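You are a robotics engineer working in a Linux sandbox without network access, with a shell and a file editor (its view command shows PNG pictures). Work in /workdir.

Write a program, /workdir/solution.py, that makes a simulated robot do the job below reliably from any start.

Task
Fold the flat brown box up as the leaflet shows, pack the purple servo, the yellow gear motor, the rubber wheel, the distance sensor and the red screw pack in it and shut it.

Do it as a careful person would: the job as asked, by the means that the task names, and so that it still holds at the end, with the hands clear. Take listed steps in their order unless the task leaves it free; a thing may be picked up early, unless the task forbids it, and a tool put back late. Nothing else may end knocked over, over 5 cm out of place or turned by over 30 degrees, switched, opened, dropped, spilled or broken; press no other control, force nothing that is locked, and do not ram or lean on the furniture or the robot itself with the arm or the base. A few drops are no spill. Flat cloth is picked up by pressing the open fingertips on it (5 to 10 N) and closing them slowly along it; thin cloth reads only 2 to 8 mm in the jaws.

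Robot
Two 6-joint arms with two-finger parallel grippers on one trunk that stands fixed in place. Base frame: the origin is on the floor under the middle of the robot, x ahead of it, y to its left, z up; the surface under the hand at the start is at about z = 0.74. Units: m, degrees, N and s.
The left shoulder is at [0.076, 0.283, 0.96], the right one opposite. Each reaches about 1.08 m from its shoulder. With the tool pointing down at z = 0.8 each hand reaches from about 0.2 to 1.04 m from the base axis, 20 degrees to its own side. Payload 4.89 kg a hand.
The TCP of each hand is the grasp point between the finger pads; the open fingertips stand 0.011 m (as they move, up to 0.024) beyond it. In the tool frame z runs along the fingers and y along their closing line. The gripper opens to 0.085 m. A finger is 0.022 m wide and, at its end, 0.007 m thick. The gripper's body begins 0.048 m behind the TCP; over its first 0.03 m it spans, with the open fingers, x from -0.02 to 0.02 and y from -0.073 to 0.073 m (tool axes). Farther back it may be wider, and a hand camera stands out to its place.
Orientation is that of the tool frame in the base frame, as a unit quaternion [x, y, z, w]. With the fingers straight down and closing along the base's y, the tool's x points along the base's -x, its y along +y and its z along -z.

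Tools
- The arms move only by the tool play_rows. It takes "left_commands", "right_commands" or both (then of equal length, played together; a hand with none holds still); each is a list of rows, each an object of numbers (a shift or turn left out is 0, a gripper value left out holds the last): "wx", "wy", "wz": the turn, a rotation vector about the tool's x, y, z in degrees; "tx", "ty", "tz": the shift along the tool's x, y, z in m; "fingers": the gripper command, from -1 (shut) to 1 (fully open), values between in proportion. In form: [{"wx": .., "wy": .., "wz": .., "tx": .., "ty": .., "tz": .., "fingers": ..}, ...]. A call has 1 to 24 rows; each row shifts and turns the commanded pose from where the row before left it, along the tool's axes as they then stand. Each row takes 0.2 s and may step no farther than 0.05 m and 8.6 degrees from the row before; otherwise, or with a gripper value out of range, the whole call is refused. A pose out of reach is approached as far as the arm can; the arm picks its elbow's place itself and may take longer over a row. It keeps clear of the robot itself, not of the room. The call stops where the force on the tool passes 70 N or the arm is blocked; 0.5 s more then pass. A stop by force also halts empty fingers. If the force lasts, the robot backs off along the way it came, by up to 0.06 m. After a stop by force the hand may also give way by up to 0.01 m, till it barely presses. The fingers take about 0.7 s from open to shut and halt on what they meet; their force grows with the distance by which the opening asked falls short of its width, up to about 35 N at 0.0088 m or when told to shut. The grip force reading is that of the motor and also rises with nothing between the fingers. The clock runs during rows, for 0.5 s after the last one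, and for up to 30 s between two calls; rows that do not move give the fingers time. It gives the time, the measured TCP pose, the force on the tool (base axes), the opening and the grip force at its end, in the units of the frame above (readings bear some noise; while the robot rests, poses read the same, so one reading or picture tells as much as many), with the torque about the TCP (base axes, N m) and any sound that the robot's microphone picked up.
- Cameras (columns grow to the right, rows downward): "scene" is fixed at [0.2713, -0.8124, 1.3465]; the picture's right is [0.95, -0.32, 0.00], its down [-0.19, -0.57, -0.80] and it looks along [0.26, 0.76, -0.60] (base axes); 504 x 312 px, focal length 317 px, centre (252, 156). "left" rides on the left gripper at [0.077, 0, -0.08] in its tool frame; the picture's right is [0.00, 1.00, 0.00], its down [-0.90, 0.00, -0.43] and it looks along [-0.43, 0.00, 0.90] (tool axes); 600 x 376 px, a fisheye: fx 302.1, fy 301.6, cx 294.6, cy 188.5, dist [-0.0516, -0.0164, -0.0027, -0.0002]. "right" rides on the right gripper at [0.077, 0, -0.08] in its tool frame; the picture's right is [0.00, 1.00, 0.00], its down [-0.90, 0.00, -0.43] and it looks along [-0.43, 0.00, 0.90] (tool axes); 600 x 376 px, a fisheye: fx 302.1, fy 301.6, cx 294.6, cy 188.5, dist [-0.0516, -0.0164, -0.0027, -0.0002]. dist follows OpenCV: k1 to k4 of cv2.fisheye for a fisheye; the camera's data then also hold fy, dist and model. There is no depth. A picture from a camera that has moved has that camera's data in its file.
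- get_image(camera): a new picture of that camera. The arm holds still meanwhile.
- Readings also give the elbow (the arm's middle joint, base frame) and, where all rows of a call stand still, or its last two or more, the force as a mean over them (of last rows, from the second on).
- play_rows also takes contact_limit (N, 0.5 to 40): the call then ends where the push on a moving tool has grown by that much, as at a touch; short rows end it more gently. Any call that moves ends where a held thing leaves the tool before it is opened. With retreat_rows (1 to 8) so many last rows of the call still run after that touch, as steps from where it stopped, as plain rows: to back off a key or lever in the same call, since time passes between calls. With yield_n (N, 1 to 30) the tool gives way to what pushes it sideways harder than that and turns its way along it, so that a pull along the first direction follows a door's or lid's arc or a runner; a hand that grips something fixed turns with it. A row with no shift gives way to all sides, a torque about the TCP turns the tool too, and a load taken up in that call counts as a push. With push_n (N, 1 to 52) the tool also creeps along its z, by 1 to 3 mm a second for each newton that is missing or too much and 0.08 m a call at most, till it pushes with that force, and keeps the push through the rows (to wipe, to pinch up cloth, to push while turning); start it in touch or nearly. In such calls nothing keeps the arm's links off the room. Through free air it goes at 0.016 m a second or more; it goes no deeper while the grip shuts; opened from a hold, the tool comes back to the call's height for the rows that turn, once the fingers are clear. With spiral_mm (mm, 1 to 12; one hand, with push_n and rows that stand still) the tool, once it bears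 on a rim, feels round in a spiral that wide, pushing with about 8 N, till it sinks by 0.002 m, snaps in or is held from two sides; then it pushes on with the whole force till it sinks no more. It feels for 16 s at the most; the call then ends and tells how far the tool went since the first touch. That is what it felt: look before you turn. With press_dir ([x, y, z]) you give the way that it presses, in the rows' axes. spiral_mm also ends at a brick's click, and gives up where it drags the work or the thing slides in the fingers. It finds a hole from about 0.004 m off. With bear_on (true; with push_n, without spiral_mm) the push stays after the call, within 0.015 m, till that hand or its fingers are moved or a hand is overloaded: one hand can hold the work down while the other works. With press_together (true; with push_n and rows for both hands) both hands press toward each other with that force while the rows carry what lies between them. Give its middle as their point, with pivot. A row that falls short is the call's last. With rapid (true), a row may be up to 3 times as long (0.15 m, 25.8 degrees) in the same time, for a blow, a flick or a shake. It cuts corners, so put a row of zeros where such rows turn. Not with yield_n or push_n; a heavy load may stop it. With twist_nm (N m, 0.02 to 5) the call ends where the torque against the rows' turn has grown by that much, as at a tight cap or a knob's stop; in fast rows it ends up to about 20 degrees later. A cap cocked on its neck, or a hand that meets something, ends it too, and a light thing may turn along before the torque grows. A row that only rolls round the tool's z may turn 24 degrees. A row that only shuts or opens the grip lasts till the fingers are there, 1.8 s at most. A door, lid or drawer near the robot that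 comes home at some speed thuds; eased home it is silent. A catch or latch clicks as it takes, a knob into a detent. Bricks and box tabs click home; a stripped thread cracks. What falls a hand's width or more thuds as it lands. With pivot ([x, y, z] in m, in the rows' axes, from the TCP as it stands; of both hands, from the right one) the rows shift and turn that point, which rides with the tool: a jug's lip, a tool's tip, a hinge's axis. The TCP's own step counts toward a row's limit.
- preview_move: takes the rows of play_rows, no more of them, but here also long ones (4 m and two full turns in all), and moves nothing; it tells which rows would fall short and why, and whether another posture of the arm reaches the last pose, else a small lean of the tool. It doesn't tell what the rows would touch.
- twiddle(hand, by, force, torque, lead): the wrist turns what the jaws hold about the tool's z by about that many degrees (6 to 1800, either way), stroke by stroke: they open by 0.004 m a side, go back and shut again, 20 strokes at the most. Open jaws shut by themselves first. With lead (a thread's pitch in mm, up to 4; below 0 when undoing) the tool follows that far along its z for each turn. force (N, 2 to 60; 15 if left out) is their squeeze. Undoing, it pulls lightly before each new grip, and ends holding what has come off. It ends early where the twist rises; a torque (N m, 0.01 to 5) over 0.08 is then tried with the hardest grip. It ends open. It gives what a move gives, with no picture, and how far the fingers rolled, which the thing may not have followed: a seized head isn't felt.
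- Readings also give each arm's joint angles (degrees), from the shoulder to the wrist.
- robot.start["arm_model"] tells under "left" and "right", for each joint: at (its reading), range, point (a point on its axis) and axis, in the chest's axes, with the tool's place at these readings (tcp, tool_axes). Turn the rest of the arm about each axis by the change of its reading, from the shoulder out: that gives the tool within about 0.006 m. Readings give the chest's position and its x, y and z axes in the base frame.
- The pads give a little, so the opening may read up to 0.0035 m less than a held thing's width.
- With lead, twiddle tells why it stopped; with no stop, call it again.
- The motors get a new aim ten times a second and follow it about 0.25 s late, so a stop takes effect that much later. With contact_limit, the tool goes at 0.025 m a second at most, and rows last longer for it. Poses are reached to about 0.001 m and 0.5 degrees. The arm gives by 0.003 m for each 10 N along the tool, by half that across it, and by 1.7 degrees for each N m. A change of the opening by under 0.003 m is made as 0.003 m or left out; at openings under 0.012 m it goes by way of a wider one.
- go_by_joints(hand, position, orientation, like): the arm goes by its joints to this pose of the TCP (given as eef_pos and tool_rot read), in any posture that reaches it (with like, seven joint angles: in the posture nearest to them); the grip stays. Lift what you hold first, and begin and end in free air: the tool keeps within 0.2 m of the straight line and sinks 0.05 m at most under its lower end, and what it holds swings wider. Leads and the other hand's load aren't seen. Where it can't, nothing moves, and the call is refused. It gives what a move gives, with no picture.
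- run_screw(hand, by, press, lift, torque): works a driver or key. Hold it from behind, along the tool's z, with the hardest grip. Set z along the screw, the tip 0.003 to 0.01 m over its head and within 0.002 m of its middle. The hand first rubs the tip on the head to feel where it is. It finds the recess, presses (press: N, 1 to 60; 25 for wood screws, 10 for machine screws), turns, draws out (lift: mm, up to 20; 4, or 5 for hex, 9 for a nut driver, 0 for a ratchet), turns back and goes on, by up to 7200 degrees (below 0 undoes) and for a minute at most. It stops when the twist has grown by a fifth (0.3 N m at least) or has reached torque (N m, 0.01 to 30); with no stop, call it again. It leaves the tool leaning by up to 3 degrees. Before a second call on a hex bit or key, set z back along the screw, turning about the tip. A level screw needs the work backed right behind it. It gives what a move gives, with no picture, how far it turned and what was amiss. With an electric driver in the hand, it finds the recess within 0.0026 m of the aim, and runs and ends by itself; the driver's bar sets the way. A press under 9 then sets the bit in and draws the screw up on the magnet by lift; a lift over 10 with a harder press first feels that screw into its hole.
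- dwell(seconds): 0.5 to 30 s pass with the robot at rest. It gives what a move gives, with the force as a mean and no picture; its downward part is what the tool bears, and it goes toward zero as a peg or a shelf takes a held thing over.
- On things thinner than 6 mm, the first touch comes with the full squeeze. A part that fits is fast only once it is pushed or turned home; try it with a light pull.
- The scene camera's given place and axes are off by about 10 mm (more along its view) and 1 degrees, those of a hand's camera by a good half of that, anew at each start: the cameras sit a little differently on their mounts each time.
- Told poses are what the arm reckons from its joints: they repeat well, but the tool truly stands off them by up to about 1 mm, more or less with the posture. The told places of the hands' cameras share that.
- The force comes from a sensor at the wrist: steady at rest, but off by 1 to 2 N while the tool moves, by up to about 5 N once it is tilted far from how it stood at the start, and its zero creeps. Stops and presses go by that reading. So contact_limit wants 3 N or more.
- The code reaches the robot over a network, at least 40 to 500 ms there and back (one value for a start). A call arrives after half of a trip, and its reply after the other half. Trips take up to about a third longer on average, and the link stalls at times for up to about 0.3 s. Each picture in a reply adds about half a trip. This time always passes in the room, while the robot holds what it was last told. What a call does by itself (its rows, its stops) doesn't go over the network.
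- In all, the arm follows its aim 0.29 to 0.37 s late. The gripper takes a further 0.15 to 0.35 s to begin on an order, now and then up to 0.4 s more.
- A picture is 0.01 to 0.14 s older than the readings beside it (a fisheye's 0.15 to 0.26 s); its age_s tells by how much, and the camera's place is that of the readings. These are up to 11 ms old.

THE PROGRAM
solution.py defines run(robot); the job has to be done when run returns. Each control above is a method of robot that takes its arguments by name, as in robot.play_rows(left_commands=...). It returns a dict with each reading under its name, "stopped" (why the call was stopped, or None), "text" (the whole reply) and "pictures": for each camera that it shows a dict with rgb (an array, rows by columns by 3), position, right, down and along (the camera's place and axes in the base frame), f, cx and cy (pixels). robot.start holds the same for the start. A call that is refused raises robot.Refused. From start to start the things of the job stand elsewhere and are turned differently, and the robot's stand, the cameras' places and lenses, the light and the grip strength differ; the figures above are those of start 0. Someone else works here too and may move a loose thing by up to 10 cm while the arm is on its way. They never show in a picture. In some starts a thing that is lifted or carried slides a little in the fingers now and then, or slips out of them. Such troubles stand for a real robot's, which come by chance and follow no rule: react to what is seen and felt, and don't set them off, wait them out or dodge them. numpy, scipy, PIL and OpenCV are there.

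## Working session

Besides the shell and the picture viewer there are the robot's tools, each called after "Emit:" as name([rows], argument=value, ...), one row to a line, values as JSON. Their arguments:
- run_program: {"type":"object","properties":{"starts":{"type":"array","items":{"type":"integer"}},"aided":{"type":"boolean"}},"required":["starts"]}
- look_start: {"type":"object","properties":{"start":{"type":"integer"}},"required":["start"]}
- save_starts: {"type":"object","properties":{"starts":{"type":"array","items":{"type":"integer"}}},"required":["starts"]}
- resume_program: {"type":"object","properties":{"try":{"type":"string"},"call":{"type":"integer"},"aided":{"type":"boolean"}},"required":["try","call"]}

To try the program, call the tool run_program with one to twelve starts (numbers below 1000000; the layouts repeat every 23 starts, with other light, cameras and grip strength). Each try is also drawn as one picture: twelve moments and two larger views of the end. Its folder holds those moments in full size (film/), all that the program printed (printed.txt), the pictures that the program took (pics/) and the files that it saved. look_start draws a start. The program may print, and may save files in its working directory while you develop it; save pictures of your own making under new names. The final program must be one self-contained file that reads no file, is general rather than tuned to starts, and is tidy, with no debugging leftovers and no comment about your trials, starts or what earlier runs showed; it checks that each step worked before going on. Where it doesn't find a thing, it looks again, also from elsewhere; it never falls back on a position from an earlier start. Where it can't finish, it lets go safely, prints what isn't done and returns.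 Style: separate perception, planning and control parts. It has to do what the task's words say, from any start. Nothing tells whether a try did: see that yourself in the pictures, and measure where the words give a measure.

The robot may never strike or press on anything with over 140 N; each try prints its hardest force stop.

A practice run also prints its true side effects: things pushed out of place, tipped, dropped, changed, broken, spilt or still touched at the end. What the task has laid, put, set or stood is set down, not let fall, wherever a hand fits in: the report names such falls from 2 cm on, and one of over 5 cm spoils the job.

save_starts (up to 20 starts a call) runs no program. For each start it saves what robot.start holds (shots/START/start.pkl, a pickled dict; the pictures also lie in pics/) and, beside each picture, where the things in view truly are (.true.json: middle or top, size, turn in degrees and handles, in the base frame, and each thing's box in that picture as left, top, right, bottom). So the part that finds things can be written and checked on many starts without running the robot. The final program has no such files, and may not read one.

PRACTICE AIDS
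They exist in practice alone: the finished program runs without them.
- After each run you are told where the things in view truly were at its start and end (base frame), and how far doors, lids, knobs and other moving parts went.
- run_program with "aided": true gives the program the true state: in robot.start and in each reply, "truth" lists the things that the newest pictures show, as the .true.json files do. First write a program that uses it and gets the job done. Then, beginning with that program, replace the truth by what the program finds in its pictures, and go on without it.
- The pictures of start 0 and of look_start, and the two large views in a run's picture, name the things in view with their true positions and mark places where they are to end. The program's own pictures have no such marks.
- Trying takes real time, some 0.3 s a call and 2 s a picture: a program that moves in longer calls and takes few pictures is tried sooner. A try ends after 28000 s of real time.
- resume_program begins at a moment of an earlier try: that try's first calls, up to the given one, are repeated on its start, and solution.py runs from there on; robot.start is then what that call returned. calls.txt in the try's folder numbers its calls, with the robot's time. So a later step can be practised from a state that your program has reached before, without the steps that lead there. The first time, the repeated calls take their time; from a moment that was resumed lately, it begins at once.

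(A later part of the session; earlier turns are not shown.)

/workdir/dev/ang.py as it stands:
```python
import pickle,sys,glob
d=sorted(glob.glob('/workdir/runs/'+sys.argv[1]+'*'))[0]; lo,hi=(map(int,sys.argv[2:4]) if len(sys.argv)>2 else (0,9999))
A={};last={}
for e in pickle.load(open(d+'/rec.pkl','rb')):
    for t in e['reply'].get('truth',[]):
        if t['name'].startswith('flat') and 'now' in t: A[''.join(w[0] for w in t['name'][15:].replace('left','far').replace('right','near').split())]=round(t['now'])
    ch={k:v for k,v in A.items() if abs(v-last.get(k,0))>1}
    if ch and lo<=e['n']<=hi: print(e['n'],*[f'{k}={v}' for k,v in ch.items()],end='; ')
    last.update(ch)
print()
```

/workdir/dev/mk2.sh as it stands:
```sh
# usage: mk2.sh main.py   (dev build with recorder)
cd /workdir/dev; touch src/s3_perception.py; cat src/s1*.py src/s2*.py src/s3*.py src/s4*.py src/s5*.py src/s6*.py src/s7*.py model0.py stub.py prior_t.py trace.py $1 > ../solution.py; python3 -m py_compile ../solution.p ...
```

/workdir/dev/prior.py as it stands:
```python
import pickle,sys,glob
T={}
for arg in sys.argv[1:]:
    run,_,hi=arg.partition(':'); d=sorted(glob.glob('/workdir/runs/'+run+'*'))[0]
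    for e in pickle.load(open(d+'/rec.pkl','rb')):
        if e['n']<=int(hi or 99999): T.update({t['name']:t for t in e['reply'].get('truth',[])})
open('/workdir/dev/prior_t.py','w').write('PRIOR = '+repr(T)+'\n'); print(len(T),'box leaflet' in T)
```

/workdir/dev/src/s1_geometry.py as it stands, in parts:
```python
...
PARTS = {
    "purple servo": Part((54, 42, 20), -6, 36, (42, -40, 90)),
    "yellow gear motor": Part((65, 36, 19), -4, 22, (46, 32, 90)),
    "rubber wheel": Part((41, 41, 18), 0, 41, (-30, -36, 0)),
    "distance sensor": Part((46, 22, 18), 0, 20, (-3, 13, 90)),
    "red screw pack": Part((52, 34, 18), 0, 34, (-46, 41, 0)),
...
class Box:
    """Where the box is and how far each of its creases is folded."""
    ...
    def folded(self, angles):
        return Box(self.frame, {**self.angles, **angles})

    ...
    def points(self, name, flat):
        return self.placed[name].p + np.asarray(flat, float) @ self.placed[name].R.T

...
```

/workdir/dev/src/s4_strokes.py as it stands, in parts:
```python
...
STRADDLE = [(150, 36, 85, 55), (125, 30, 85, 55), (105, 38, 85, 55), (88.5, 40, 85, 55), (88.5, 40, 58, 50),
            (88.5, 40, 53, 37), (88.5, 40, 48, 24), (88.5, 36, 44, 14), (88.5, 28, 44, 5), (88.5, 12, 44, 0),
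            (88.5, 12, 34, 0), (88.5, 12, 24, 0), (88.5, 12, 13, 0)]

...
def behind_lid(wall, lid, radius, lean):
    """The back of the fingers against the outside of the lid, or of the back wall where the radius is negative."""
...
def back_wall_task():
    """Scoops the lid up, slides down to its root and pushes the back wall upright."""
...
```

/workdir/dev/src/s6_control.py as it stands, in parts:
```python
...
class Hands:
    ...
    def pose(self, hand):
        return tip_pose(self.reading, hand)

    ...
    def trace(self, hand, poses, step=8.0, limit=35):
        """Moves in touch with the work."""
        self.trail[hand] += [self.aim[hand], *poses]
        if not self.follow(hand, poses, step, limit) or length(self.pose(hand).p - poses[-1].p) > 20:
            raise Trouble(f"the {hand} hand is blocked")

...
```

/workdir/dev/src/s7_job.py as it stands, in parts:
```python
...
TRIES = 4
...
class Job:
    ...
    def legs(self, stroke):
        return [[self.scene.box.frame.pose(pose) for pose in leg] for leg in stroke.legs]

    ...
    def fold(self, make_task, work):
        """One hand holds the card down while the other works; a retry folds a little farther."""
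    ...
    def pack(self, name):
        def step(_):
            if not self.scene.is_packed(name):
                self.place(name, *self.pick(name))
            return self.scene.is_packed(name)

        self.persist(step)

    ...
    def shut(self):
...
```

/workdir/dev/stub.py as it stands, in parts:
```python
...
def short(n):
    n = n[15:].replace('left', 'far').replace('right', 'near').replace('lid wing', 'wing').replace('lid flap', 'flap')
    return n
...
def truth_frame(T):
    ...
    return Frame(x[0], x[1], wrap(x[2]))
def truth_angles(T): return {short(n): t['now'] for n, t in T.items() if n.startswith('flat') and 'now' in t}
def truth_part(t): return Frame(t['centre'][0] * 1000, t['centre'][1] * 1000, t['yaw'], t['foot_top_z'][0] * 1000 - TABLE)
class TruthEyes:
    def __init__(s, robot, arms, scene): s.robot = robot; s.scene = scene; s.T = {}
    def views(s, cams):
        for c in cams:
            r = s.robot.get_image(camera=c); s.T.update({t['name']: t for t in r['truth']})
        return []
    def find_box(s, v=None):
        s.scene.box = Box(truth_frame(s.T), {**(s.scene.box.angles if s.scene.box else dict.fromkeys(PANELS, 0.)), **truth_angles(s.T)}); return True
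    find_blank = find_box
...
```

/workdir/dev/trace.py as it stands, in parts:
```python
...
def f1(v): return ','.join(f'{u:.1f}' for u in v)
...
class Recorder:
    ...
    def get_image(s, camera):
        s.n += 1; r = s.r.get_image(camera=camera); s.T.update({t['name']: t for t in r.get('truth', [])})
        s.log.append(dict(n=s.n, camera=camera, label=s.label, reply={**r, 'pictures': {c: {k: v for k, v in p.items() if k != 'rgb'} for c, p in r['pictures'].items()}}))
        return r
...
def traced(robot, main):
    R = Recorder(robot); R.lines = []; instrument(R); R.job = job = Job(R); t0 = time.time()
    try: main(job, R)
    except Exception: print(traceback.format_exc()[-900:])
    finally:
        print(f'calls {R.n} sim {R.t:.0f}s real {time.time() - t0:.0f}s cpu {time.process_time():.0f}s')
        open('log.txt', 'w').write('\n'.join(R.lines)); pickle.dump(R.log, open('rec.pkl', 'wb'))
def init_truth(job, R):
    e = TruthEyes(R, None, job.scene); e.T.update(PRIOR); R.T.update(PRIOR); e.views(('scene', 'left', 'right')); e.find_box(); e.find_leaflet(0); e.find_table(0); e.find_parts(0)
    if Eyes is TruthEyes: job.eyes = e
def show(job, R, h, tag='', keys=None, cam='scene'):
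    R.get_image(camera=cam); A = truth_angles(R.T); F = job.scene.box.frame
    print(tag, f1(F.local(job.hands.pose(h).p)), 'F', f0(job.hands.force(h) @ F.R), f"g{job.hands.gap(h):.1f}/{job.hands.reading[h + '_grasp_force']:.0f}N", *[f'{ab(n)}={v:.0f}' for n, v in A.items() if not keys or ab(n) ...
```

Emit:
resume_program(try="044_start0", call=208, aided=true)

```text
start 0: the program ran to its end; ended at 636 s after 169 calls; force stops 0; side effects: none; picture: runs/047_start0/film.png
truly, at the start (base frame, m): flat brown box middle [0.423, -0.108, 0.741], turned 172.0 degrees; purple servo middle [0.495, 0.162, 0.75], turned 114.0 degrees; flat brown box inside top [0.423, -0.11, 0.743], turned 172.0 degrees; yellow gear motor middle [0.727, 0.214, 0.749], turned 131.0 degrees; rubber wheel middle [0.597, 0.21, 0.749], turned 67.0 degrees; distance sensor middle [0.707, 0.032, 0.749], turned -121.0 degrees; red screw pack middle [0.629, -0.004, 0.749], turned 67.0 degrees; box leaflet middle [0.817, -0.257, 0.873], turned -87.0 degrees; flat brown box left back ear middle [0.519, -0.235, 0.741], turned to 0.0 degrees (shut 90.0, open 0.0); flat brown box left side middle [0.535, -0.124, 0.741], turned to -0.0 degrees (shut 90.0, open 0.0); flat brown box left lid wing middle [0.494, -0.345, 0.741], turned to 0.0 degrees (shut 90.0, open 0.0); flat brown box left front ear middle [0.551, -0.013, 0.741], turned to -0.0 degrees (shut 90.0, open 0.0); flat brown box back wall middle [0.407, -0.221, 0.741], turned to -0.0 degrees (shut 90.0, open 0.0); flat brown box lid middle [0.392, -0.327, 0.741], turned to 0.0 degrees (shut 90.0, open 0.0); flat brown box inner wall middle [0.447, 0.063, 0.741], turned to -0.0 degrees (shut 90.0, open 0.0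); flat brown box lid flap middle [0.378, -0.43, 0.741], turned to 0.0 degrees (shut 90.0, open 0.0)
truly, at the end (base frame, m): flat brown box middle [0.463, -0.117, 0.741], turned 173.0 degrees; purple servo middle [0.495, 0.162, 0.75], turned 114.0 degrees; flat brown box inside top [0.463, -0.118, 0.743], turned 173.0 degrees; yellow gear motor middle [0.727, 0.214, 0.749], turned 131.0 degrees; rubber wheel middle [0.597, 0.21, 0.749], turned 67.0 degrees; distance sensor middle [0.707, 0.032, 0.749], turned -121.0 degrees; red screw pack middle [0.629, -0.004, 0.749], turned 67.0 degrees; flat brown box lid flap middle [0.427, -0.415, 0.817], turned to 52.1 degrees (shut 90.0, open 0.0); flat brown box wall top middle [0.473, -0.034, 0.795], turned to 82.2 degrees (shut 90.0, open 0.0); flat brown box inner wall middle [0.472, -0.038, 0.769], turned to 97.0 degrees (shut 90.0, open 0.0); flat brown box front wall middle [0.473, -0.031, 0.768], turned to 89.5 degrees (shut 90.0, open 0.0); flat brown box left side middle [0.549, -0.127, 0.768], turned to 88.8 degrees (shut 90.0, open 0.0); flat brown box left front ear middle [0.53, -0.041, 0.769], turned to 89.6 degrees (shut 90.0, open 0.0); flat brown box right side middle [0.376, -0.106, 0.768], turned to 88.8 degrees (shut 90.0, open 0.0); flat brown box right front ear middle [0.415, -0.027, 0.769], turned to 89.6 degrees (shut 90.0, open 0.0); flat brown box left back ear middle [0.51, -0.215, 0.769], turned to 73.3 degrees (shut 90.0, open 0.0)
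truly, parts that move: flat brown box left back ear turns from 90 (shut) to 0 (open) degrees: 0 at the start, 0 to 73.5 on the way, 73.3 at the end; flat brown box left side turns from 90 (shut) to 0 (open) degrees: -0 at the start, -0 to 91.5 on the way, 88.8 at the end; flat brown box left lid wing turns from 90 (shut) to 0 (open) degrees: 0 at the start, 0 to 172 on the way, 90.2 at the end; flat brown box left front ear turns from 90 (shut) to 0 (open) degrees: -0 at the start, -0 to 107.1 on the way, 89.6 at the end; flat brown box back wall turns from 90 (shut) to 0 (open) degrees: -0 at the start, -0.2 to 0.5 on the way, 0.1 at the end; flat brown box lid turns from 90 (shut) to 0 (open) degrees: 0 at the start, -0.4 to 50.7 on the way, 50.7 at the end; flat brown box inner wall turns from 90 (shut) to 0 (open) degrees: -0 at the start, -0 to 107.9 on the way, 97 at the end; flat brown box lid flap turns from 90 (shut) to 0 (open) degrees: 0 at the start, 0 to 101.8 on the way, 52.1 at the end
44 -0.1,67.3,40.0 F -2,2,3 g43.5/1N fs=91 fw=0 iw=8 wt=95 fw=88 ffe=95 ns=75 nfe=92
44 0.1,66.8,29.9 F 1,1,4 g43.9/2N fs=92 fw=0 iw=24 wt=97 fw=89 ffe=92 ns=75 nfe=90
44 -0.0,66.7,11.1 F 0,2,4 g44.5/4N fs=91 fw=0 iw=39 wt=98 fw=89 ffe=91 ns=75 nfe=90
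34 -0.2,71.9,11.3 F -2,2,1 g34.0/4N fs=91 fw=0 iw=52 wt=98 fw=89 ffe=90 ns=75 nfe=90
  29 l 4r 0.0,75.6,12.0 F -1,-1,2 g27.5 stopped in row 2 (le stopped in row 2 (left hand): the held thing left the tool; the comman
24 0.0,75.6,12.0 F -1,-1,2 g27.5/1N fs=91 fw=0 iw=59 wt=98 fw=89 ffe=90 ns=75 nfe=90
13 0.0,79.4,13.1 F -1,-7,-1 g20.1/19N fs=91 fw=0 iw=83 wt=83 fw=89 ffe=90 ns=75 nfe=90
#40 403s fw=90 @431,-111,-7.0
#64 446s fw=90 @432,-112,-7.1
#79 drag left (25, 0, 0)
#96 slip
#109 526s nw=88 @459,-115,-6.7
#131 566s f=52 @459,-116,-6.7
#150 602s BAD l=0 @461,-117,-7.3
#169 636s BAD l=0 @462,-117,-7.3
#169 TROUBLE it did not hold
Traceback (most recent call last):
  File "solution.py", line 1245, in traced
    try: main(job, R)
         ~~~~^^^^^^^^
  File "solution.py", line 1265, in main
    job.fold(lambda _: lock_task(), job.lock); TRIES = 2; job.fold_back()
                                                          ~~~~~~~~~~~~~^^
  File "solution.py", line 1056, in fold_back
    self.fold(lambda _: lid_task(), self.push)
    ~~~~~~~~~^^^^^^^^^^^^^^^^^^^^^^^^^^^^^^^^^
  File "solution.py", line 998, in fold
    self.persist(step)
    ~~~~~~~~~~~~^^^^^^
  File "solution.py", line 918, in persist
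    raise Trouble(reason)
<run_path>.Trouble: it did not hold

calls 169 sim 636s real 330s cpu 10s
```

```bash
cd /workdir/dev; python3 ang.py 047 36; sed -n '/^#131/,/^#150/p' ../runs/047_start0/log.txt | cut -c1-100; sed -n '/^  3[0-7] /p' ../runs/047_start0/log.txt | cut -c1-100; ls ../runs/047_start0/film; ls ../runs/047_start0/pics | grep scene.png | tail -4
```

```text
#131 566s f=52 @459,-116,-6.7
  132 l 10r 0.1,-0.0,130.1 F -1,2,-0 g0.0 
  133 r 17r -0.7,-365.1,130.7 F -0,-0,-1 g0.0 
 plan l r at 0,-365,17 z0.0,0.7,-0.7 aid 0,0 z-0.0,-0.4,-0.9
  137 l 4r -0.1,-0.1,61.4 F -1,2,-0 g0.0 
  138 l 7r -0.0,-0.0,13.5 F -1,2,0 g0.0 
  139 l 10rP -0.1,-0.1,7.1 F -11,6,44 g0.0 
  140 r 4r 0.0,-364.8,61.8 F -0,-1,-0 g0.0 
  141 r 7r 0.9,-364.4,16.7 F -0,-1,-0 g0.0 
  142 r 24r 0.7,-243.8,148.4 F -1,-3,-0 g0.0 
  143 r 6r 0.6,-206.9,167.1 F -1,-2,0 g0.0 
  144 r 19r 0.6,-349.9,110.0 F -1,-0,-1 g0.0 
  145 r 2r 0.8,-349.7,129.4 F -1,-1,-1 g0.0 
  146 l 4r -0.3,-0.1,12.5 F -1,2,-1 g0.0 
  147 l 6r 0.2,0.1,129.4 F -1,2,-1 g0.0 
#150 602s BAD l=0 @461,-117,-7.3
  31 l 4r 0.0,79.4,13.1 F -1,-7,-1 g20.1 
  33 l 1r 0.2,84.2,13.6 F -0,6,3 g9.2 
  34 l 1r 0.5,84.0,13.4 F -1,0,-0 g29.9 heard: click, click
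  35 l 6r -0.0,82.5,130.4 F -0,0,-1 g29.9 
  36 r 4r -0.7,-49.5,17.3 F 0,-0,-1 g0.0 
  37 r 6r -0.6,-49.7,130.5 F -0,-1,-0 g0.0 
00_352s.png
01_361s.png
02_401s.png
03_415s.png
04_446s.png
05_469s.png
06_485s.png
07_526s.png
08_564s.png
09_574s.png
10_608s.png
11_636s.png
387_scene.png
401_scene.png
406_scene.png
420_scene.pngTraceback (most recent call last):
  File "/workdir/dev/ang.py", line 2, in <module>
    d=sorted(glob.glob('/workdir/runs/'+sys.argv[1]+'*'))[0]; lo,hi=(map(int,sys.argv[2:4]) if len(sys.argv)>2 else (0,9999))
                                                              ^^^^^
ValueError: not enough values to unpack (expected 2, got 1)
```

View /workdir/runs/047_start0/film.png

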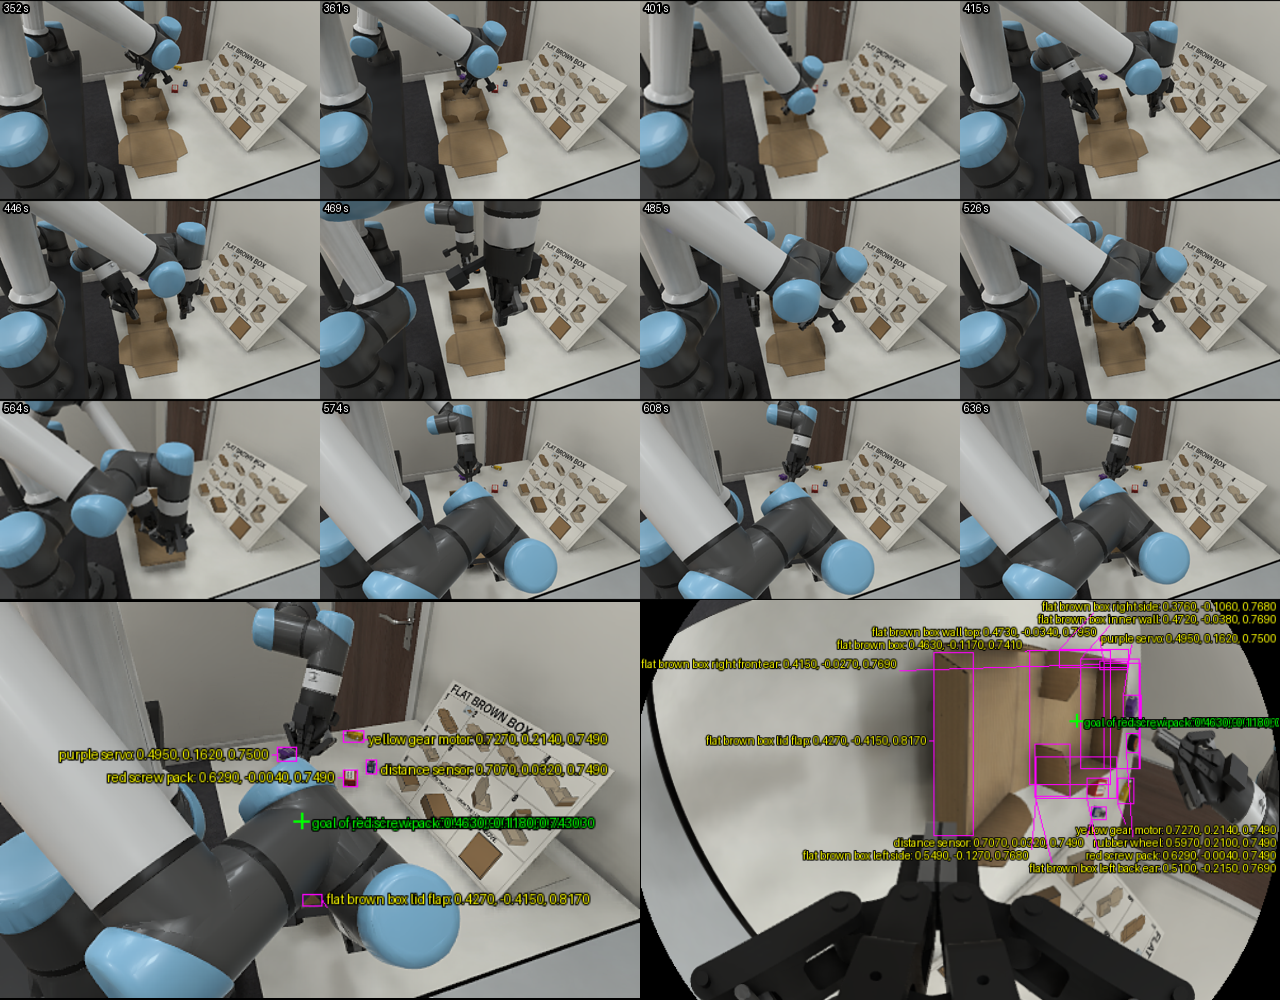

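```bash
cd /workdir/dev
python3 - <<'EOF'
p='/workdir/dev/stub.py'; s=open(p).read()
s=s.replace("def truth_angles(T): return {short(n): t['now'] for n, t in T.items() if n.startswith('flat') and 'now' in t}",
'''def truth_angles(T):
    A = {short(n): t['now'] for n, t in T.items() if n.startswith('flat') and 'now' in t}
    f, l, F = T.get('flat brown box lid flap'), T.get('flat brown box lid'), truth_frame(T)
    if f and F and f.get('seen', 0) > (l or {}).get('seen', -1):
        w = T.get('flat brown box back wall'); fresh = w and w.get('seen', 0) >= f.get('seen', 0) - 3
        def res(x):
            B = Box(F).folded({'back wall': x[0], 'lid': x[1]})
            return np.r_[B.points('flap', [0, -302.7, 1.5]) - np.array(f['pivot']) * 1000, (1 if fresh else .01) * (x[0] - A.get('back wall', 0))]
        A['back wall'], A['lid'] = least_squares(res, [A.get('back wall', 0), 30]).x
    return A''')
s=s.replace("r = s.robot.get_image(camera=c); s.T.update({t['name']: t for t in r['truth']})","r = s.robot.get_image(camera=c); s.T.update({t['name']: t for t in r['truth']})")
open(p,'w').write(s)
p='/workdir/dev/trace.py'; s=open(p).read()
s=s.replace("r = s.r.get_image(camera=camera); s.T.update(","r = s.r.get_image(camera=camera); [t.update(seen=s.n) for t in r.get('truth', [])]; s.T.update(")
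open(p,'w').write(s)
p='/workdir/dev/prior.py'; s=open(p).read()
s=s.replace("open('/workdir/dev/prior_t.py'","for t in T.values(): t.pop('seen',None)\nopen('/workdir/dev/prior_t.py'")
open(p,'w').write(s)
p='/workdir/dev/src/s4_strokes.py'; s=open(p).read()
s=s.replace("""(88.5, 12, 44, 0),
            (88.5, 12, 34, 0), (88.5, 12, 24, 0), (88.5, 12, 13, 0)]""","""(88.5, 11, 44, 0),
            (88.5, 11, 26, 0), (88.5, 11, 13, 0)]""")
open(p,'w').write(s)
EOF
cat > m_x.py <<'EOF'
Eyes = TruthEyes
def main(job, R):
    init_truth(job, R); H = job.hands
    global TRIES; TRIES = 2
    job.fold(lambda _: back_wall_task(), job.push)
    for name in PARTS: job.pack(name)
    job.shut()
def run(robot): traced(robot, main)
EOF
python3 prior.py 039:35 044:119 047:150; sh mk2.sh m_x.py
```

```text
22 True
```

Emit:
resume_program(try="047_start0", call=358, aided=true)

```text
start 0: the program ran to its end; ended at 677 s after 43 calls; force stops 0; side effects: none; picture: runs/048_start0/film.png
truly, at the start (base frame, m): flat brown box middle [0.423, -0.108, 0.741], turned 172.0 degrees; purple servo middle [0.495, 0.162, 0.75], turned 114.0 degrees; flat brown box inside top [0.423, -0.11, 0.743], turned 172.0 degrees; yellow gear motor middle [0.727, 0.214, 0.749], turned 131.0 degrees; rubber wheel middle [0.597, 0.21, 0.749], turned 67.0 degrees; distance sensor middle [0.707, 0.032, 0.749], turned -121.0 degrees; red screw pack middle [0.629, -0.004, 0.749], turned 67.0 degrees; box leaflet middle [0.817, -0.257, 0.873], turned -87.0 degrees; flat brown box left back ear middle [0.519, -0.235, 0.741], turned to 0.0 degrees (shut 90.0, open 0.0); flat brown box left side middle [0.535, -0.124, 0.741], turned to -0.0 degrees (shut 90.0, open 0.0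); flat brown box left lid wing middle [0.494, -0.345, 0.741], turned to 0.0 degrees (shut 90.0, open 0.0); flat brown box left front ear middle [0.551, -0.013, 0.741], turned to -0.0 degrees (shut 90.0, open 0.0); flat brown box back wall middle [0.407, -0.221, 0.741], turned to -0.0 degrees (shut 90.0, open 0.0); flat brown box lid middle [0.392, -0.327, 0.741], turned to 0.0 degrees (shut 90.0, open 0.0); flat brown box inner wall middle [0.447, 0.063, 0.741], turned to -0.0 degrees (shut 90.0, open 0.0); flat brown box lid flap middle [0.378, -0.43, 0.741], turned to 0.0 degrees (shut 90.0, open 0.0)
truly, at the end (base frame, m): flat brown box middle [0.467, -0.1, 0.741], turned 173.0 degrees; flat brown box inside top [0.466, -0.101, 0.743], turned 173.0 degrees; yellow gear motor middle [0.727, 0.214, 0.749], turned 131.0 degrees; rubber wheel middle [0.597, 0.21, 0.749], turned 67.0 degrees; distance sensor middle [0.707, 0.032, 0.749], turned -121.0 degrees; red screw pack middle [0.629, -0.004, 0.749], turned 67.0 degrees; flat brown box lid flap middle [0.442, -0.31, 0.907], turned to 47.2 degrees (shut 90.0, open 0.0); flat brown box lid middle [0.446, -0.278, 0.815], turned to 58.6 degrees (shut 90.0, open 0.0); flat brown box wall top middle [0.476, -0.017, 0.795], turned to 77.5 degrees (shut 90.0, open 0.0); flat brown box right lid wing middle [0.359, -0.252, 0.827], turned to 68.9 degrees (shut 90.0, open 0.0); flat brown box inner wall middle [0.476, -0.02, 0.77], turned to 101.6 degrees (shut 90.0, open 0.0); flat brown box left lid wing middle [0.536, -0.273, 0.827], turned to 70.8 degrees (shut 90.0, open 0.0); flat brown box front wall middle [0.477, -0.013, 0.768], turned to 89.6 degrees (shut 90.0, open 0.0); flat brown box right side middle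 [0.38, -0.089, 0.768], turned to 88.5 degrees (shut 90.0, open 0.0); flat brown box left side middle [0.553, -0.11, 0.768], turned to 88.5 degrees (shut 90.0, open 0.0); flat brown box right front ear middle [0.419, -0.01, 0.769], turned to 89.9 degrees (shut 90.0, open 0.0)
truly, parts that move: flat brown box left back ear turns from 90 (shut) to 0 (open) degrees: 0 at the start, 0 to 75.2 on the way, 73.8 at the end; flat brown box left side turns from 90 (shut) to 0 (open) degrees: -0 at the start, -0 to 91.5 on the way, 88.5 at the end; flat brown box left lid wing turns from 90 (shut) to 0 (open) degrees: 0 at the start, 0 to 172 on the way, 70.8 at the end; flat brown box left front ear turns from 90 (shut) to 0 (open) degrees: -0 at the start, -0 to 107.1 on the way, 89.6 at the end; flat brown box back wall turns from 90 (shut) to 0 (open) degrees: -0 at the start, -0.2 to 16.5 on the way, 13.6 at the end; flat brown box lid turns from 90 (shut) to 0 (open) degrees: 0 at the start, -0.4 to 120.6 on the way, 58.6 at the end; flat brown box inner wall turns from 90 (shut) to 0 (open) degrees: -0 at the start, -0 to 107.9 on the way, 101.6 at the end; flat brown box lid flap turns from 90 (shut) to 0 (open) degrees: 0 at the start, 0 to 101.8 on the way, 47.2 at the end
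#23 640s BAD bw=-0 l=47 @464,-103,-7.5
#43 677s BAD bw=-0 l=59 @465,-103,-7.5
#43 TROUBLE it did not hold
Traceback (most recent call last):
  File "solution.py", line 1254, in traced
    try: main(job, R)
         ~~~~^^^^^^^^
  File "solution.py", line 1269, in main
    job.fold(lambda _: back_wall_task(), job.push)
    ~~~~~~~~^^^^^^^^^^^^^^^^^^^^^^^^^^^^^^^^^^^^^^
  File "solution.py", line 998, in fold
    self.persist(step)
    ~~~~~~~~~~~~^^^^^^
  File "solution.py", line 918, in persist
    raise Trouble(reason)
<run_path>.Trouble: it did not hold

calls 43 sim 677s real 89s cpu 1s
```

```bash
cd /workdir/dev; sed -n '1,24p' ../runs/048_start0/log.txt | cut -c1-100; cat e20.py; cat lid0.py; cut -c1-150 ../runs/034_start0/printed.txt | head -50
```

```text
  4 l 3r 0.1,-0.0,130.8 F -1,3,-0 g0.0 
  5 r 3r -1.1,-349.6,130.2 F -0,-1,-1 g0.0 
 plan l r at 0,-350,25 z0.0,0.8,-0.6 aid 0,0 z-0.0,-0.6,-0.8
  9 l 4r 0.3,0.1,61.4 F -1,3,0 g0.0 
  10 l 7r 0.2,0.1,13.2 F -1,3,0 g0.0 
  11 l 10rP 0.3,0.0,9.0 F -12,5,46 g0.0 
  12 r 4r 1.0,-349.9,62.5 F -1,-1,-0 g0.0 
  13 r 6r 0.9,-350.3,25.7 F -0,-1,-0 g0.0 
  14 r 24r 0.5,-205.5,121.5 F -1,-2,-1 g0.0 
  15 r 24r 1.4,-115.2,53.8 F -1,-38,-9 g0.0 
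  16 r 3r 0.2,-87.8,56.9 F -0,-5,-0 g0.0 
  17 r 19r 0.8,-235.1,45.1 F -0,-1,-1 g0.0 
  18 r 5r 0.7,-234.4,129.9 F -0,-1,-1 g0.0 
  19 l 4r -0.2,-1.3,14.8 F -2,3,-0 g0.0 
  20 l 6r -0.7,-0.8,130.0 F -1,3,-1 g0.0 
#23 640s BAD bw=-0 l=47 @464,-103,-7.5
  24 l 3r 0.3,0.1,129.7 F -2,3,0 g0.0 
  25 r 4r -0.4,-350.5,129.6 F -0,-1,-1 g0.0 
 plan l r at 0,-350,25 z0.0,0.8,-0.6 aid 0,0 z-0.0,-0.6,-0.8
  29 l 4r -0.7,-0.2,62.0 F -2,3,0 g0.0 
  30 l 7r 0.2,-0.7,14.2 F -1,3,0 g0.0 
  31 l 10rP 0.1,-0.6,9.0 F -12,5,46 g0.0 
  32 r 4r -0.7,-349.6,62.3 F -1,-1,-1 g0.0 
  33 r 6r -0.6,-350.0,25.0 F -0,-1,-1 g0.0 
CAM = 180
def lidpose(be, s_, r, lam, pre=0):
    A = be + s_
    E = np.array([0, -86.5 - 53.2 * cos(be) - r * cos(A) - (1.5 - pre) * sin(A), 1.5 + 53.2 * sin(be) + r * sin(A) - (1.5 - pre) * cos(A)])
    n = np.array([0, sin(A), cos(A)]); f = np.array([0, cos(lam), sin(lam)]); up = np.array([0, -sin(lam), cos(lam)])
    c = max((6.35 * f, 13 * f + 6.5 * up, -6.35 * f), key=lambda v: v @ n)
    return E - c, attitude(CAM, lam, 270)
def run(robot):
    s = Lab(robot, (432, -111.1), -8.0); K = ('bw', 'l', 'lf', 'llw', 'rlw'); h = 'right'
    def go(*st, cam='scene', step=10):
        s.H.follow(h, [s.F.pose(*lidpose(*q)) for q in st], step=step, rest=2); s.show(h, str(st[-1])); s.pic(cam, '', K)
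    s.path(h, [[0, -350, 25], [0, -292, 25]], attitude(CAM, 50, 270), step=15, rest=1, tag='in'); s.pic('scene', '', K)
    arc = lambda t: [0, -139.7 - 154 * cos(t), 154 * sin(t)]
    s.path(h, [arc(t) for t in np.linspace(12, 45, 5)], step=15, rest=1, tag='arc'); s.pic('scene', '', K)
    go((8, 50, 145, 50), (8, 63, 140, 50))
    go((8, 63, 60, 50))
    go((10, 62, 20, 50), (14, 58, 8, 48, 1))
    go((25, 50, 6, 44, 2), (40, 40, 3, 42, 1), (55, 30, 0, 40), (70, 0, -3, 35), (92, 0, -5, 30), step=8)
    s.H.follow(h, [s.F.pose(*lidpose(*q)) for q in ((60, 0, -3, 35), (30, 10, 0, 40))], step=15); s.path(h, [[0, -200, 40]], step=20); s.pic('scene', 'free', K)
    s.free('left'); s.go('left', [0, 120, 50], attitude(90, 45, 90), top=110); s.refit()
    s.path('left', [[0, 97, 36]], step=8, rest=1, tag='stop')
    go((33, 25, 3, 42), (55, 20, 0, 40), (70, 20, 3, 35), (91, 25, 8, 30)); s.show('left')
    go((91, 35, 18, 20), (91, 50, 24, 10), step=5); s.show('left')
    go((90, 62, 30, 10), (89, 66, 60, 10)); s.show('left')
    s.path('left', [[0, 140, 40], [0, 150, 84]], step=15); s.path('left', [[0, 135, 84]], attitude(90, 8, 90), rest=1); s.pic('scene', 'B off', K); s.show(h)
    G = np.array([0, 61, 123.6])
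    T = lambda f: G + 45 * np.array([0, -cos(155 + f), sin(155 + f)]) + [0, 10, -20]
    s.path('left', [T(f) for f in (51, 63, 75, 87, 98)], step=5, rest=2, tag='tuck'); s.pic('scene', 'tuck', K); s.show(h)
    go((89, 72, 60, 10), (89, 79, 60, 10), step=3); s.show('left')
    s.path('left', [[0, 110, 70], [0, 170, 120]], step=15, rest=1); s.pic('scene', 'B off', K)
    go((89, 86, 60, 10), (89, 91, 60, 10), step=3)
    s.path(h, [s.aim(h) + Z * 15], step=3, rest=2, tag='off'); s.pic('scene', '', K)
    s.path(h, [s.aim(h) + Z * 100], step=20, rest=2, tag='off'); s.pic('scene', '', K)
    robot.dwell(seconds=20); s.pic('scene', '', K)
CAM = 180
def lidpose(be, s_, r, lam, pre=0):
    A = be + s_
    E = np.array([0, -86.5 - 53.2 * cos(be) - r * cos(A) - (1.5 - pre) * sin(A), 1.5 + 53.2 * sin(be) + r * sin(A) - (1.5 - pre) * cos(A)])
    n = np.array([0, sin(A), cos(A)]); f = np.array([0, cos(lam), sin(lam)]); up = np.array([0, -sin(lam), cos(lam)])
    c = max((6.35 * f, 13 * f + 6.5 * up, -6.35 * f), key=lambda v: v @ n)
    return E - c, attitude(CAM, lam, 270)
in r 0.4,-292.2,24.9 F -0.2,-2.1,-0.8
    lf=56 l=16 llw=89
arc r 0.4,-248.5,108.2 F -0.8,-1.7,-1.4
    lf=51 l=38 llw=89
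(8, 63, 140, 50) r 0.2,-189.4,125.8 F -1.0,-2.5,-1.3
    lf=50 l=57 rlw=88
(8, 63, 60, 50) r -0.3,-163.3,49.9 F -0.4,-2.5,-0.7
    l=61 bw=10 rlw=88
(14, 58, 8, 48, 1) r 0.8,-145.6,7.0 F -0.2,-4.5,0.1
    bw=9 l=65
(92, 0, -5, 30) r 1.0,-95.0,43.7 F -3.1,-4.6,22.4
    bw=88 l=37
   free l=33 bw=36 rlw=88
frame 433.3,-111.0,-7.7 3
stop l 0.1,97.0,36.1 F -1.6,4.1,0.6
(91, 25, 8, 30) r -0.1,-89.9,58.0 F -0.3,-3.6,-0.7
    bw=90 l=34 llw=89 ([0.433, -0.112], 172.0, 4)
 l 0.2,97.6,36.3 F -1.6,6.5,0.5
(91, 50, 24, 10) r 0.2,-81.3,69.8 F 0.3,-26.4,4.3
    bw=92 l=44 llw=89 ([0.435, -0.106], 172.0, 8)
 l 0.8,105.5,36.0 F -2.0,29.1,0.6
(89, 66, 60, 10) r 1.4,-67.3,82.1 F -0.2,-7.2,2.0 stopped in row 5 (right hand): the force on the tool passed 
    bw=91 l=43 llw=85 ([0.437, -0.096], 172.0, 12)
 l 2.5,117.8,35.3 F -1.8,9.6,0.7 stopped in row 5 (right hand): the force on the tool passed 
   B off l=42 bw=67 llw=85
 r 1.5,-66.1,81.8 F -0.3,-0.2,-0.2
tuck l 1.3,103.0,59.6 F -0.7,1.1,-0.3
   tuck l=43 bw=66 llw=85
 r 1.5,-66.1,81.8 F -0.4,-0.4,-0.1
(89, 79, 60, 10) r -0.1,-33.6,67.9 F -0.6,-0.1,0.7
    l=44 bw=68 llw=85
 l 1.3,103.0,59.7 F -0.6,1.0,-0.3
   B off l=44 bw=68 llw=85 rlw=85
(89, 91, 60, 10) r -0.7,-20.0,57.2 F -0.2,-0.7,0.3
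    bw=68 l=44 llw=85 rlw=85
off r -0.6,-20.1,72.8 F -0.2,-0.3,-0.1
    l=42 bw=66 llw=85 rlw=85
off r -0.6,-21.0,172.4 F -0.9,-0.1,-0.5
    lf=50 l=38 llw=85 rlw=85
    lf=50 l=38 llw=85 rlw=85
```

```bash
cd /workdir/dev; cat > m_x.py <<'EOF'
Eyes = TruthEyes
def main(job, R):
    init_truth(job, R); H = job.hands
    global TRIES; TRIES = 1
    def work(hand, legs, task):
        F = job.scene.box.frame
        H.trace(hand, legs[1][:9], 10.0, None); show(job, R, hand, 'slid', 'bw l', 'right')
        for st in [(10, 62, 20, 50), (10, 62, 10, 50), (9, 62, 4, 50), (14, 60, 4, 50), (20, 56, 4, 48), (28, 52, 4, 45), (42, 46, 4, 45), (58, 42, 4, 45), (74, 39, 4, 45), (90, 37, 4, 45)]:
            p = behind_lid(*st); H.trace(hand, [F.pose(p)], 6.0, None); R.get_image(camera='left'); show(job, R, hand, f'{st} {f1(p.p[1:])}', 'bw l', 'right')
            if truth_angles(R.T)['lid'] > 80: break
        H.trace(hand, legs[2], 10.0, None)
    job.fold(lambda _: back_wall_task(), work)
def run(robot): traced(robot, main)
EOF
sh mk2.sh m_x.py
```

```text
(no output)
```

Emit:
resume_program(try="047_start0", call=358, aided=true)

```text
start 0: the program ran to its end; ended at 681 s after 51 calls; force stops 1, the hardest at 70 N; side effects: none; picture: runs/049_start0/film.png
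truly, at the start (base frame, m): flat brown box middle [0.423, -0.108, 0.741], turned 172.0 degrees; purple servo middle [0.495, 0.162, 0.75], turned 114.0 degrees; flat brown box inside top [0.423, -0.11, 0.743], turned 172.0 degrees; yellow gear motor middle [0.727, 0.214, 0.749], turned 131.0 degrees; rubber wheel middle [0.597, 0.21, 0.749], turned 67.0 degrees; distance sensor middle [0.707, 0.032, 0.749], turned -121.0 degrees; red screw pack middle [0.629, -0.004, 0.749], turned 67.0 degrees; box leaflet middle [0.817, -0.257, 0.873], turned -87.0 degrees; flat brown box left back ear middle [0.519, -0.235, 0.741], turned to 0.0 degrees (shut 90.0, open 0.0); flat brown box left side middle [0.535, -0.124, 0.741], turned to -0.0 degrees (shut 90.0, open 0.0); flat brown box left lid wing middle [0.494, -0.345, 0.741], turned to 0.0 degrees (shut 90.0, open 0.0); flat brown box left front ear middle [0.551, -0.013, 0.741], turned to -0.0 degrees (shut 90.0, open 0.0); flat brown box back wall middle [0.407, -0.221, 0.741], turned to -0.0 degrees (shut 90.0, open 0.0); flat brown box lid middle [0.392, -0.327, 0.741], turned to 0.0 degrees (shut 90.0, open 0.0); flat brown box inner wall middle [0.447, 0.063, 0.741], turned to -0.0 degrees (shut 90.0, open 0.0); flat brown box lid flap middle [0.378, -0.43, 0.741], turned to 0.0 degrees (shut 90.0, open 0.0)
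truly, at the end (base frame, m): flat brown box middle [0.466, -0.105, 0.741], turned 173.0 degrees; purple servo middle [0.495, 0.162, 0.75], turned 114.0 degrees; flat brown box inside top [0.466, -0.106, 0.743], turned 173.0 degrees; yellow gear motor middle [0.727, 0.214, 0.749], turned 131.0 degrees; rubber wheel middle [0.597, 0.21, 0.749], turned 67.0 degrees; distance sensor middle [0.707, 0.032, 0.749], turned -121.0 degrees; red screw pack middle [0.629, -0.004, 0.749], turned 67.0 degrees; flat brown box lid flap middle [0.433, -0.369, 0.867], turned to 50.6 degrees (shut 90.0, open 0.0); flat brown box left lid wing middle [0.525, -0.306, 0.812], turned to 87.2 degrees (shut 90.0, open 0.0); flat brown box lid middle [0.441, -0.306, 0.794], turned to 38.7 degrees (shut 90.0, open 0.0); flat brown box left back ear middle [0.513, -0.203, 0.769], turned to 73.5 degrees (shut 90.0, open 0.0); flat brown box wall top middle [0.476, -0.022, 0.795], turned to 82.1 degrees (shut 90.0, open 0.0); flat brown box right lid wing middle [0.36, -0.286, 0.812], turned to 87.2 degrees (shut 90.0, open 0.0); flat brown box left side middle [0.552, -0.115, 0.768], turned to 88.7 degrees (shut 90.0, open 0.0); flat brown box front wall middle [0.477, -0.019, 0.768], turned to 89.5 degrees (shut 90.0, open 0.0); flat brown box inner wall middle [0.476, -0.026, 0.769], turned to 97.1 degrees (shut 90.0, open 0.0)
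truly, parts that move: flat brown box left back ear turns from 90 (shut) to 0 (open) degrees: 0 at the start, 0 to 73.5 on the way, 73.5 at the end; flat brown box left side turns from 90 (shut) to 0 (open) degrees: -0 at the start, -0 to 88.8 on the way, 88.7 at the end; flat brown box left lid wing turns from 90 (shut) to 0 (open) degrees: 0 at the start, 0 to 90.2 on the way, 87.2 at the end; flat brown box left front ear turns from 90 (shut) to 0 (open) degrees: -0 at the start, -0 to -0 on the way, -0 at the end; flat brown box back wall turns from 90 (shut) to 0 (open) degrees: -0 at the start, -0 to 15.3 on the way, 0.6 at the end; flat brown box lid turns from 90 (shut) to 0 (open) degrees: 0 at the start, 0 to 88.7 on the way, 38.7 at the end; flat brown box inner wall turns from 90 (shut) to 0 (open) degrees: -0 at the start, -0 to 97.1 on the way, 97.1 at the end; flat brown box lid flap turns from 90 (shut) to 0 (open) degrees: 0 at the start, 0 to 52.1 on the way, 50.6 at the end
slid 0.1,-163.3,49.9 F 0,-2,-0 g0.0/28N l=61 bw=10
(10, 62, 20, 50) -149.9,15.2 0.9,-150.3,14.0 F -0,-3,-0 g0.0/28N l=61 bw=10
(10, 62, 10, 50) -146.8,5.6 0.3,-147.6,5.2 F 0,-3,-1 g0.0/28N l=61 bw=10
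(9, 62, 4, 50) -145.1,-1.0 0.7,-147.8,4.2 F -4,-6,24 g0.0/28N l=60 bw=10
(14, 60, 4, 50) -144.0,3.7 0.7,-145.9,4.0 F -2,-6,6 g0.0/28N l=62 bw=10
(20, 56, 4, 48) -142.8,9.2 0.7,-144.2,7.2 F -1,-4,-4 g0.0/28N l=62 bw=13
(28, 52, 4, 45) -140.2,16.4 0.7,-143.2,13.3 F -1,-11,-8 g0.0/28N l=72 bw=14
(42, 46, 4, 45) -132.3,27.3 1.3,-137.7,24.9 F 0,-17,-5 g0.0/28N l=89 bw=15
  38 r 22r 1.7,-130.1,37.0 F -1,-3,-0 g0.0 stopped in row 4  stopped in row 4 (right hand): the force on the tool passed its limit 
#38 TROUBLE the right hand is blocked
#51 TROUBLE the right hand is blocked
Traceback (most recent call last):
  File "solution.py", line 1254, in traced
    try: main(job, R)
         ~~~~^^^^^^^^
  File "solution.py", line 1276, in main
    job.fold(lambda _: back_wall_task(), work)
    ~~~~~~~~^^^^^^^^^^^^^^^^^^^^^^^^^^^^^^^^^^
  File "solution.py", line 998, in fold
    self.persist(step)
    ~~~~~~~~~~~~^^^^^^
  File "solution.py", line 918, in persist
    raise Trouble(reason)
<run_path>.Trouble: the right hand is blocked

calls 51 sim 680s real 89s cpu 1s
```

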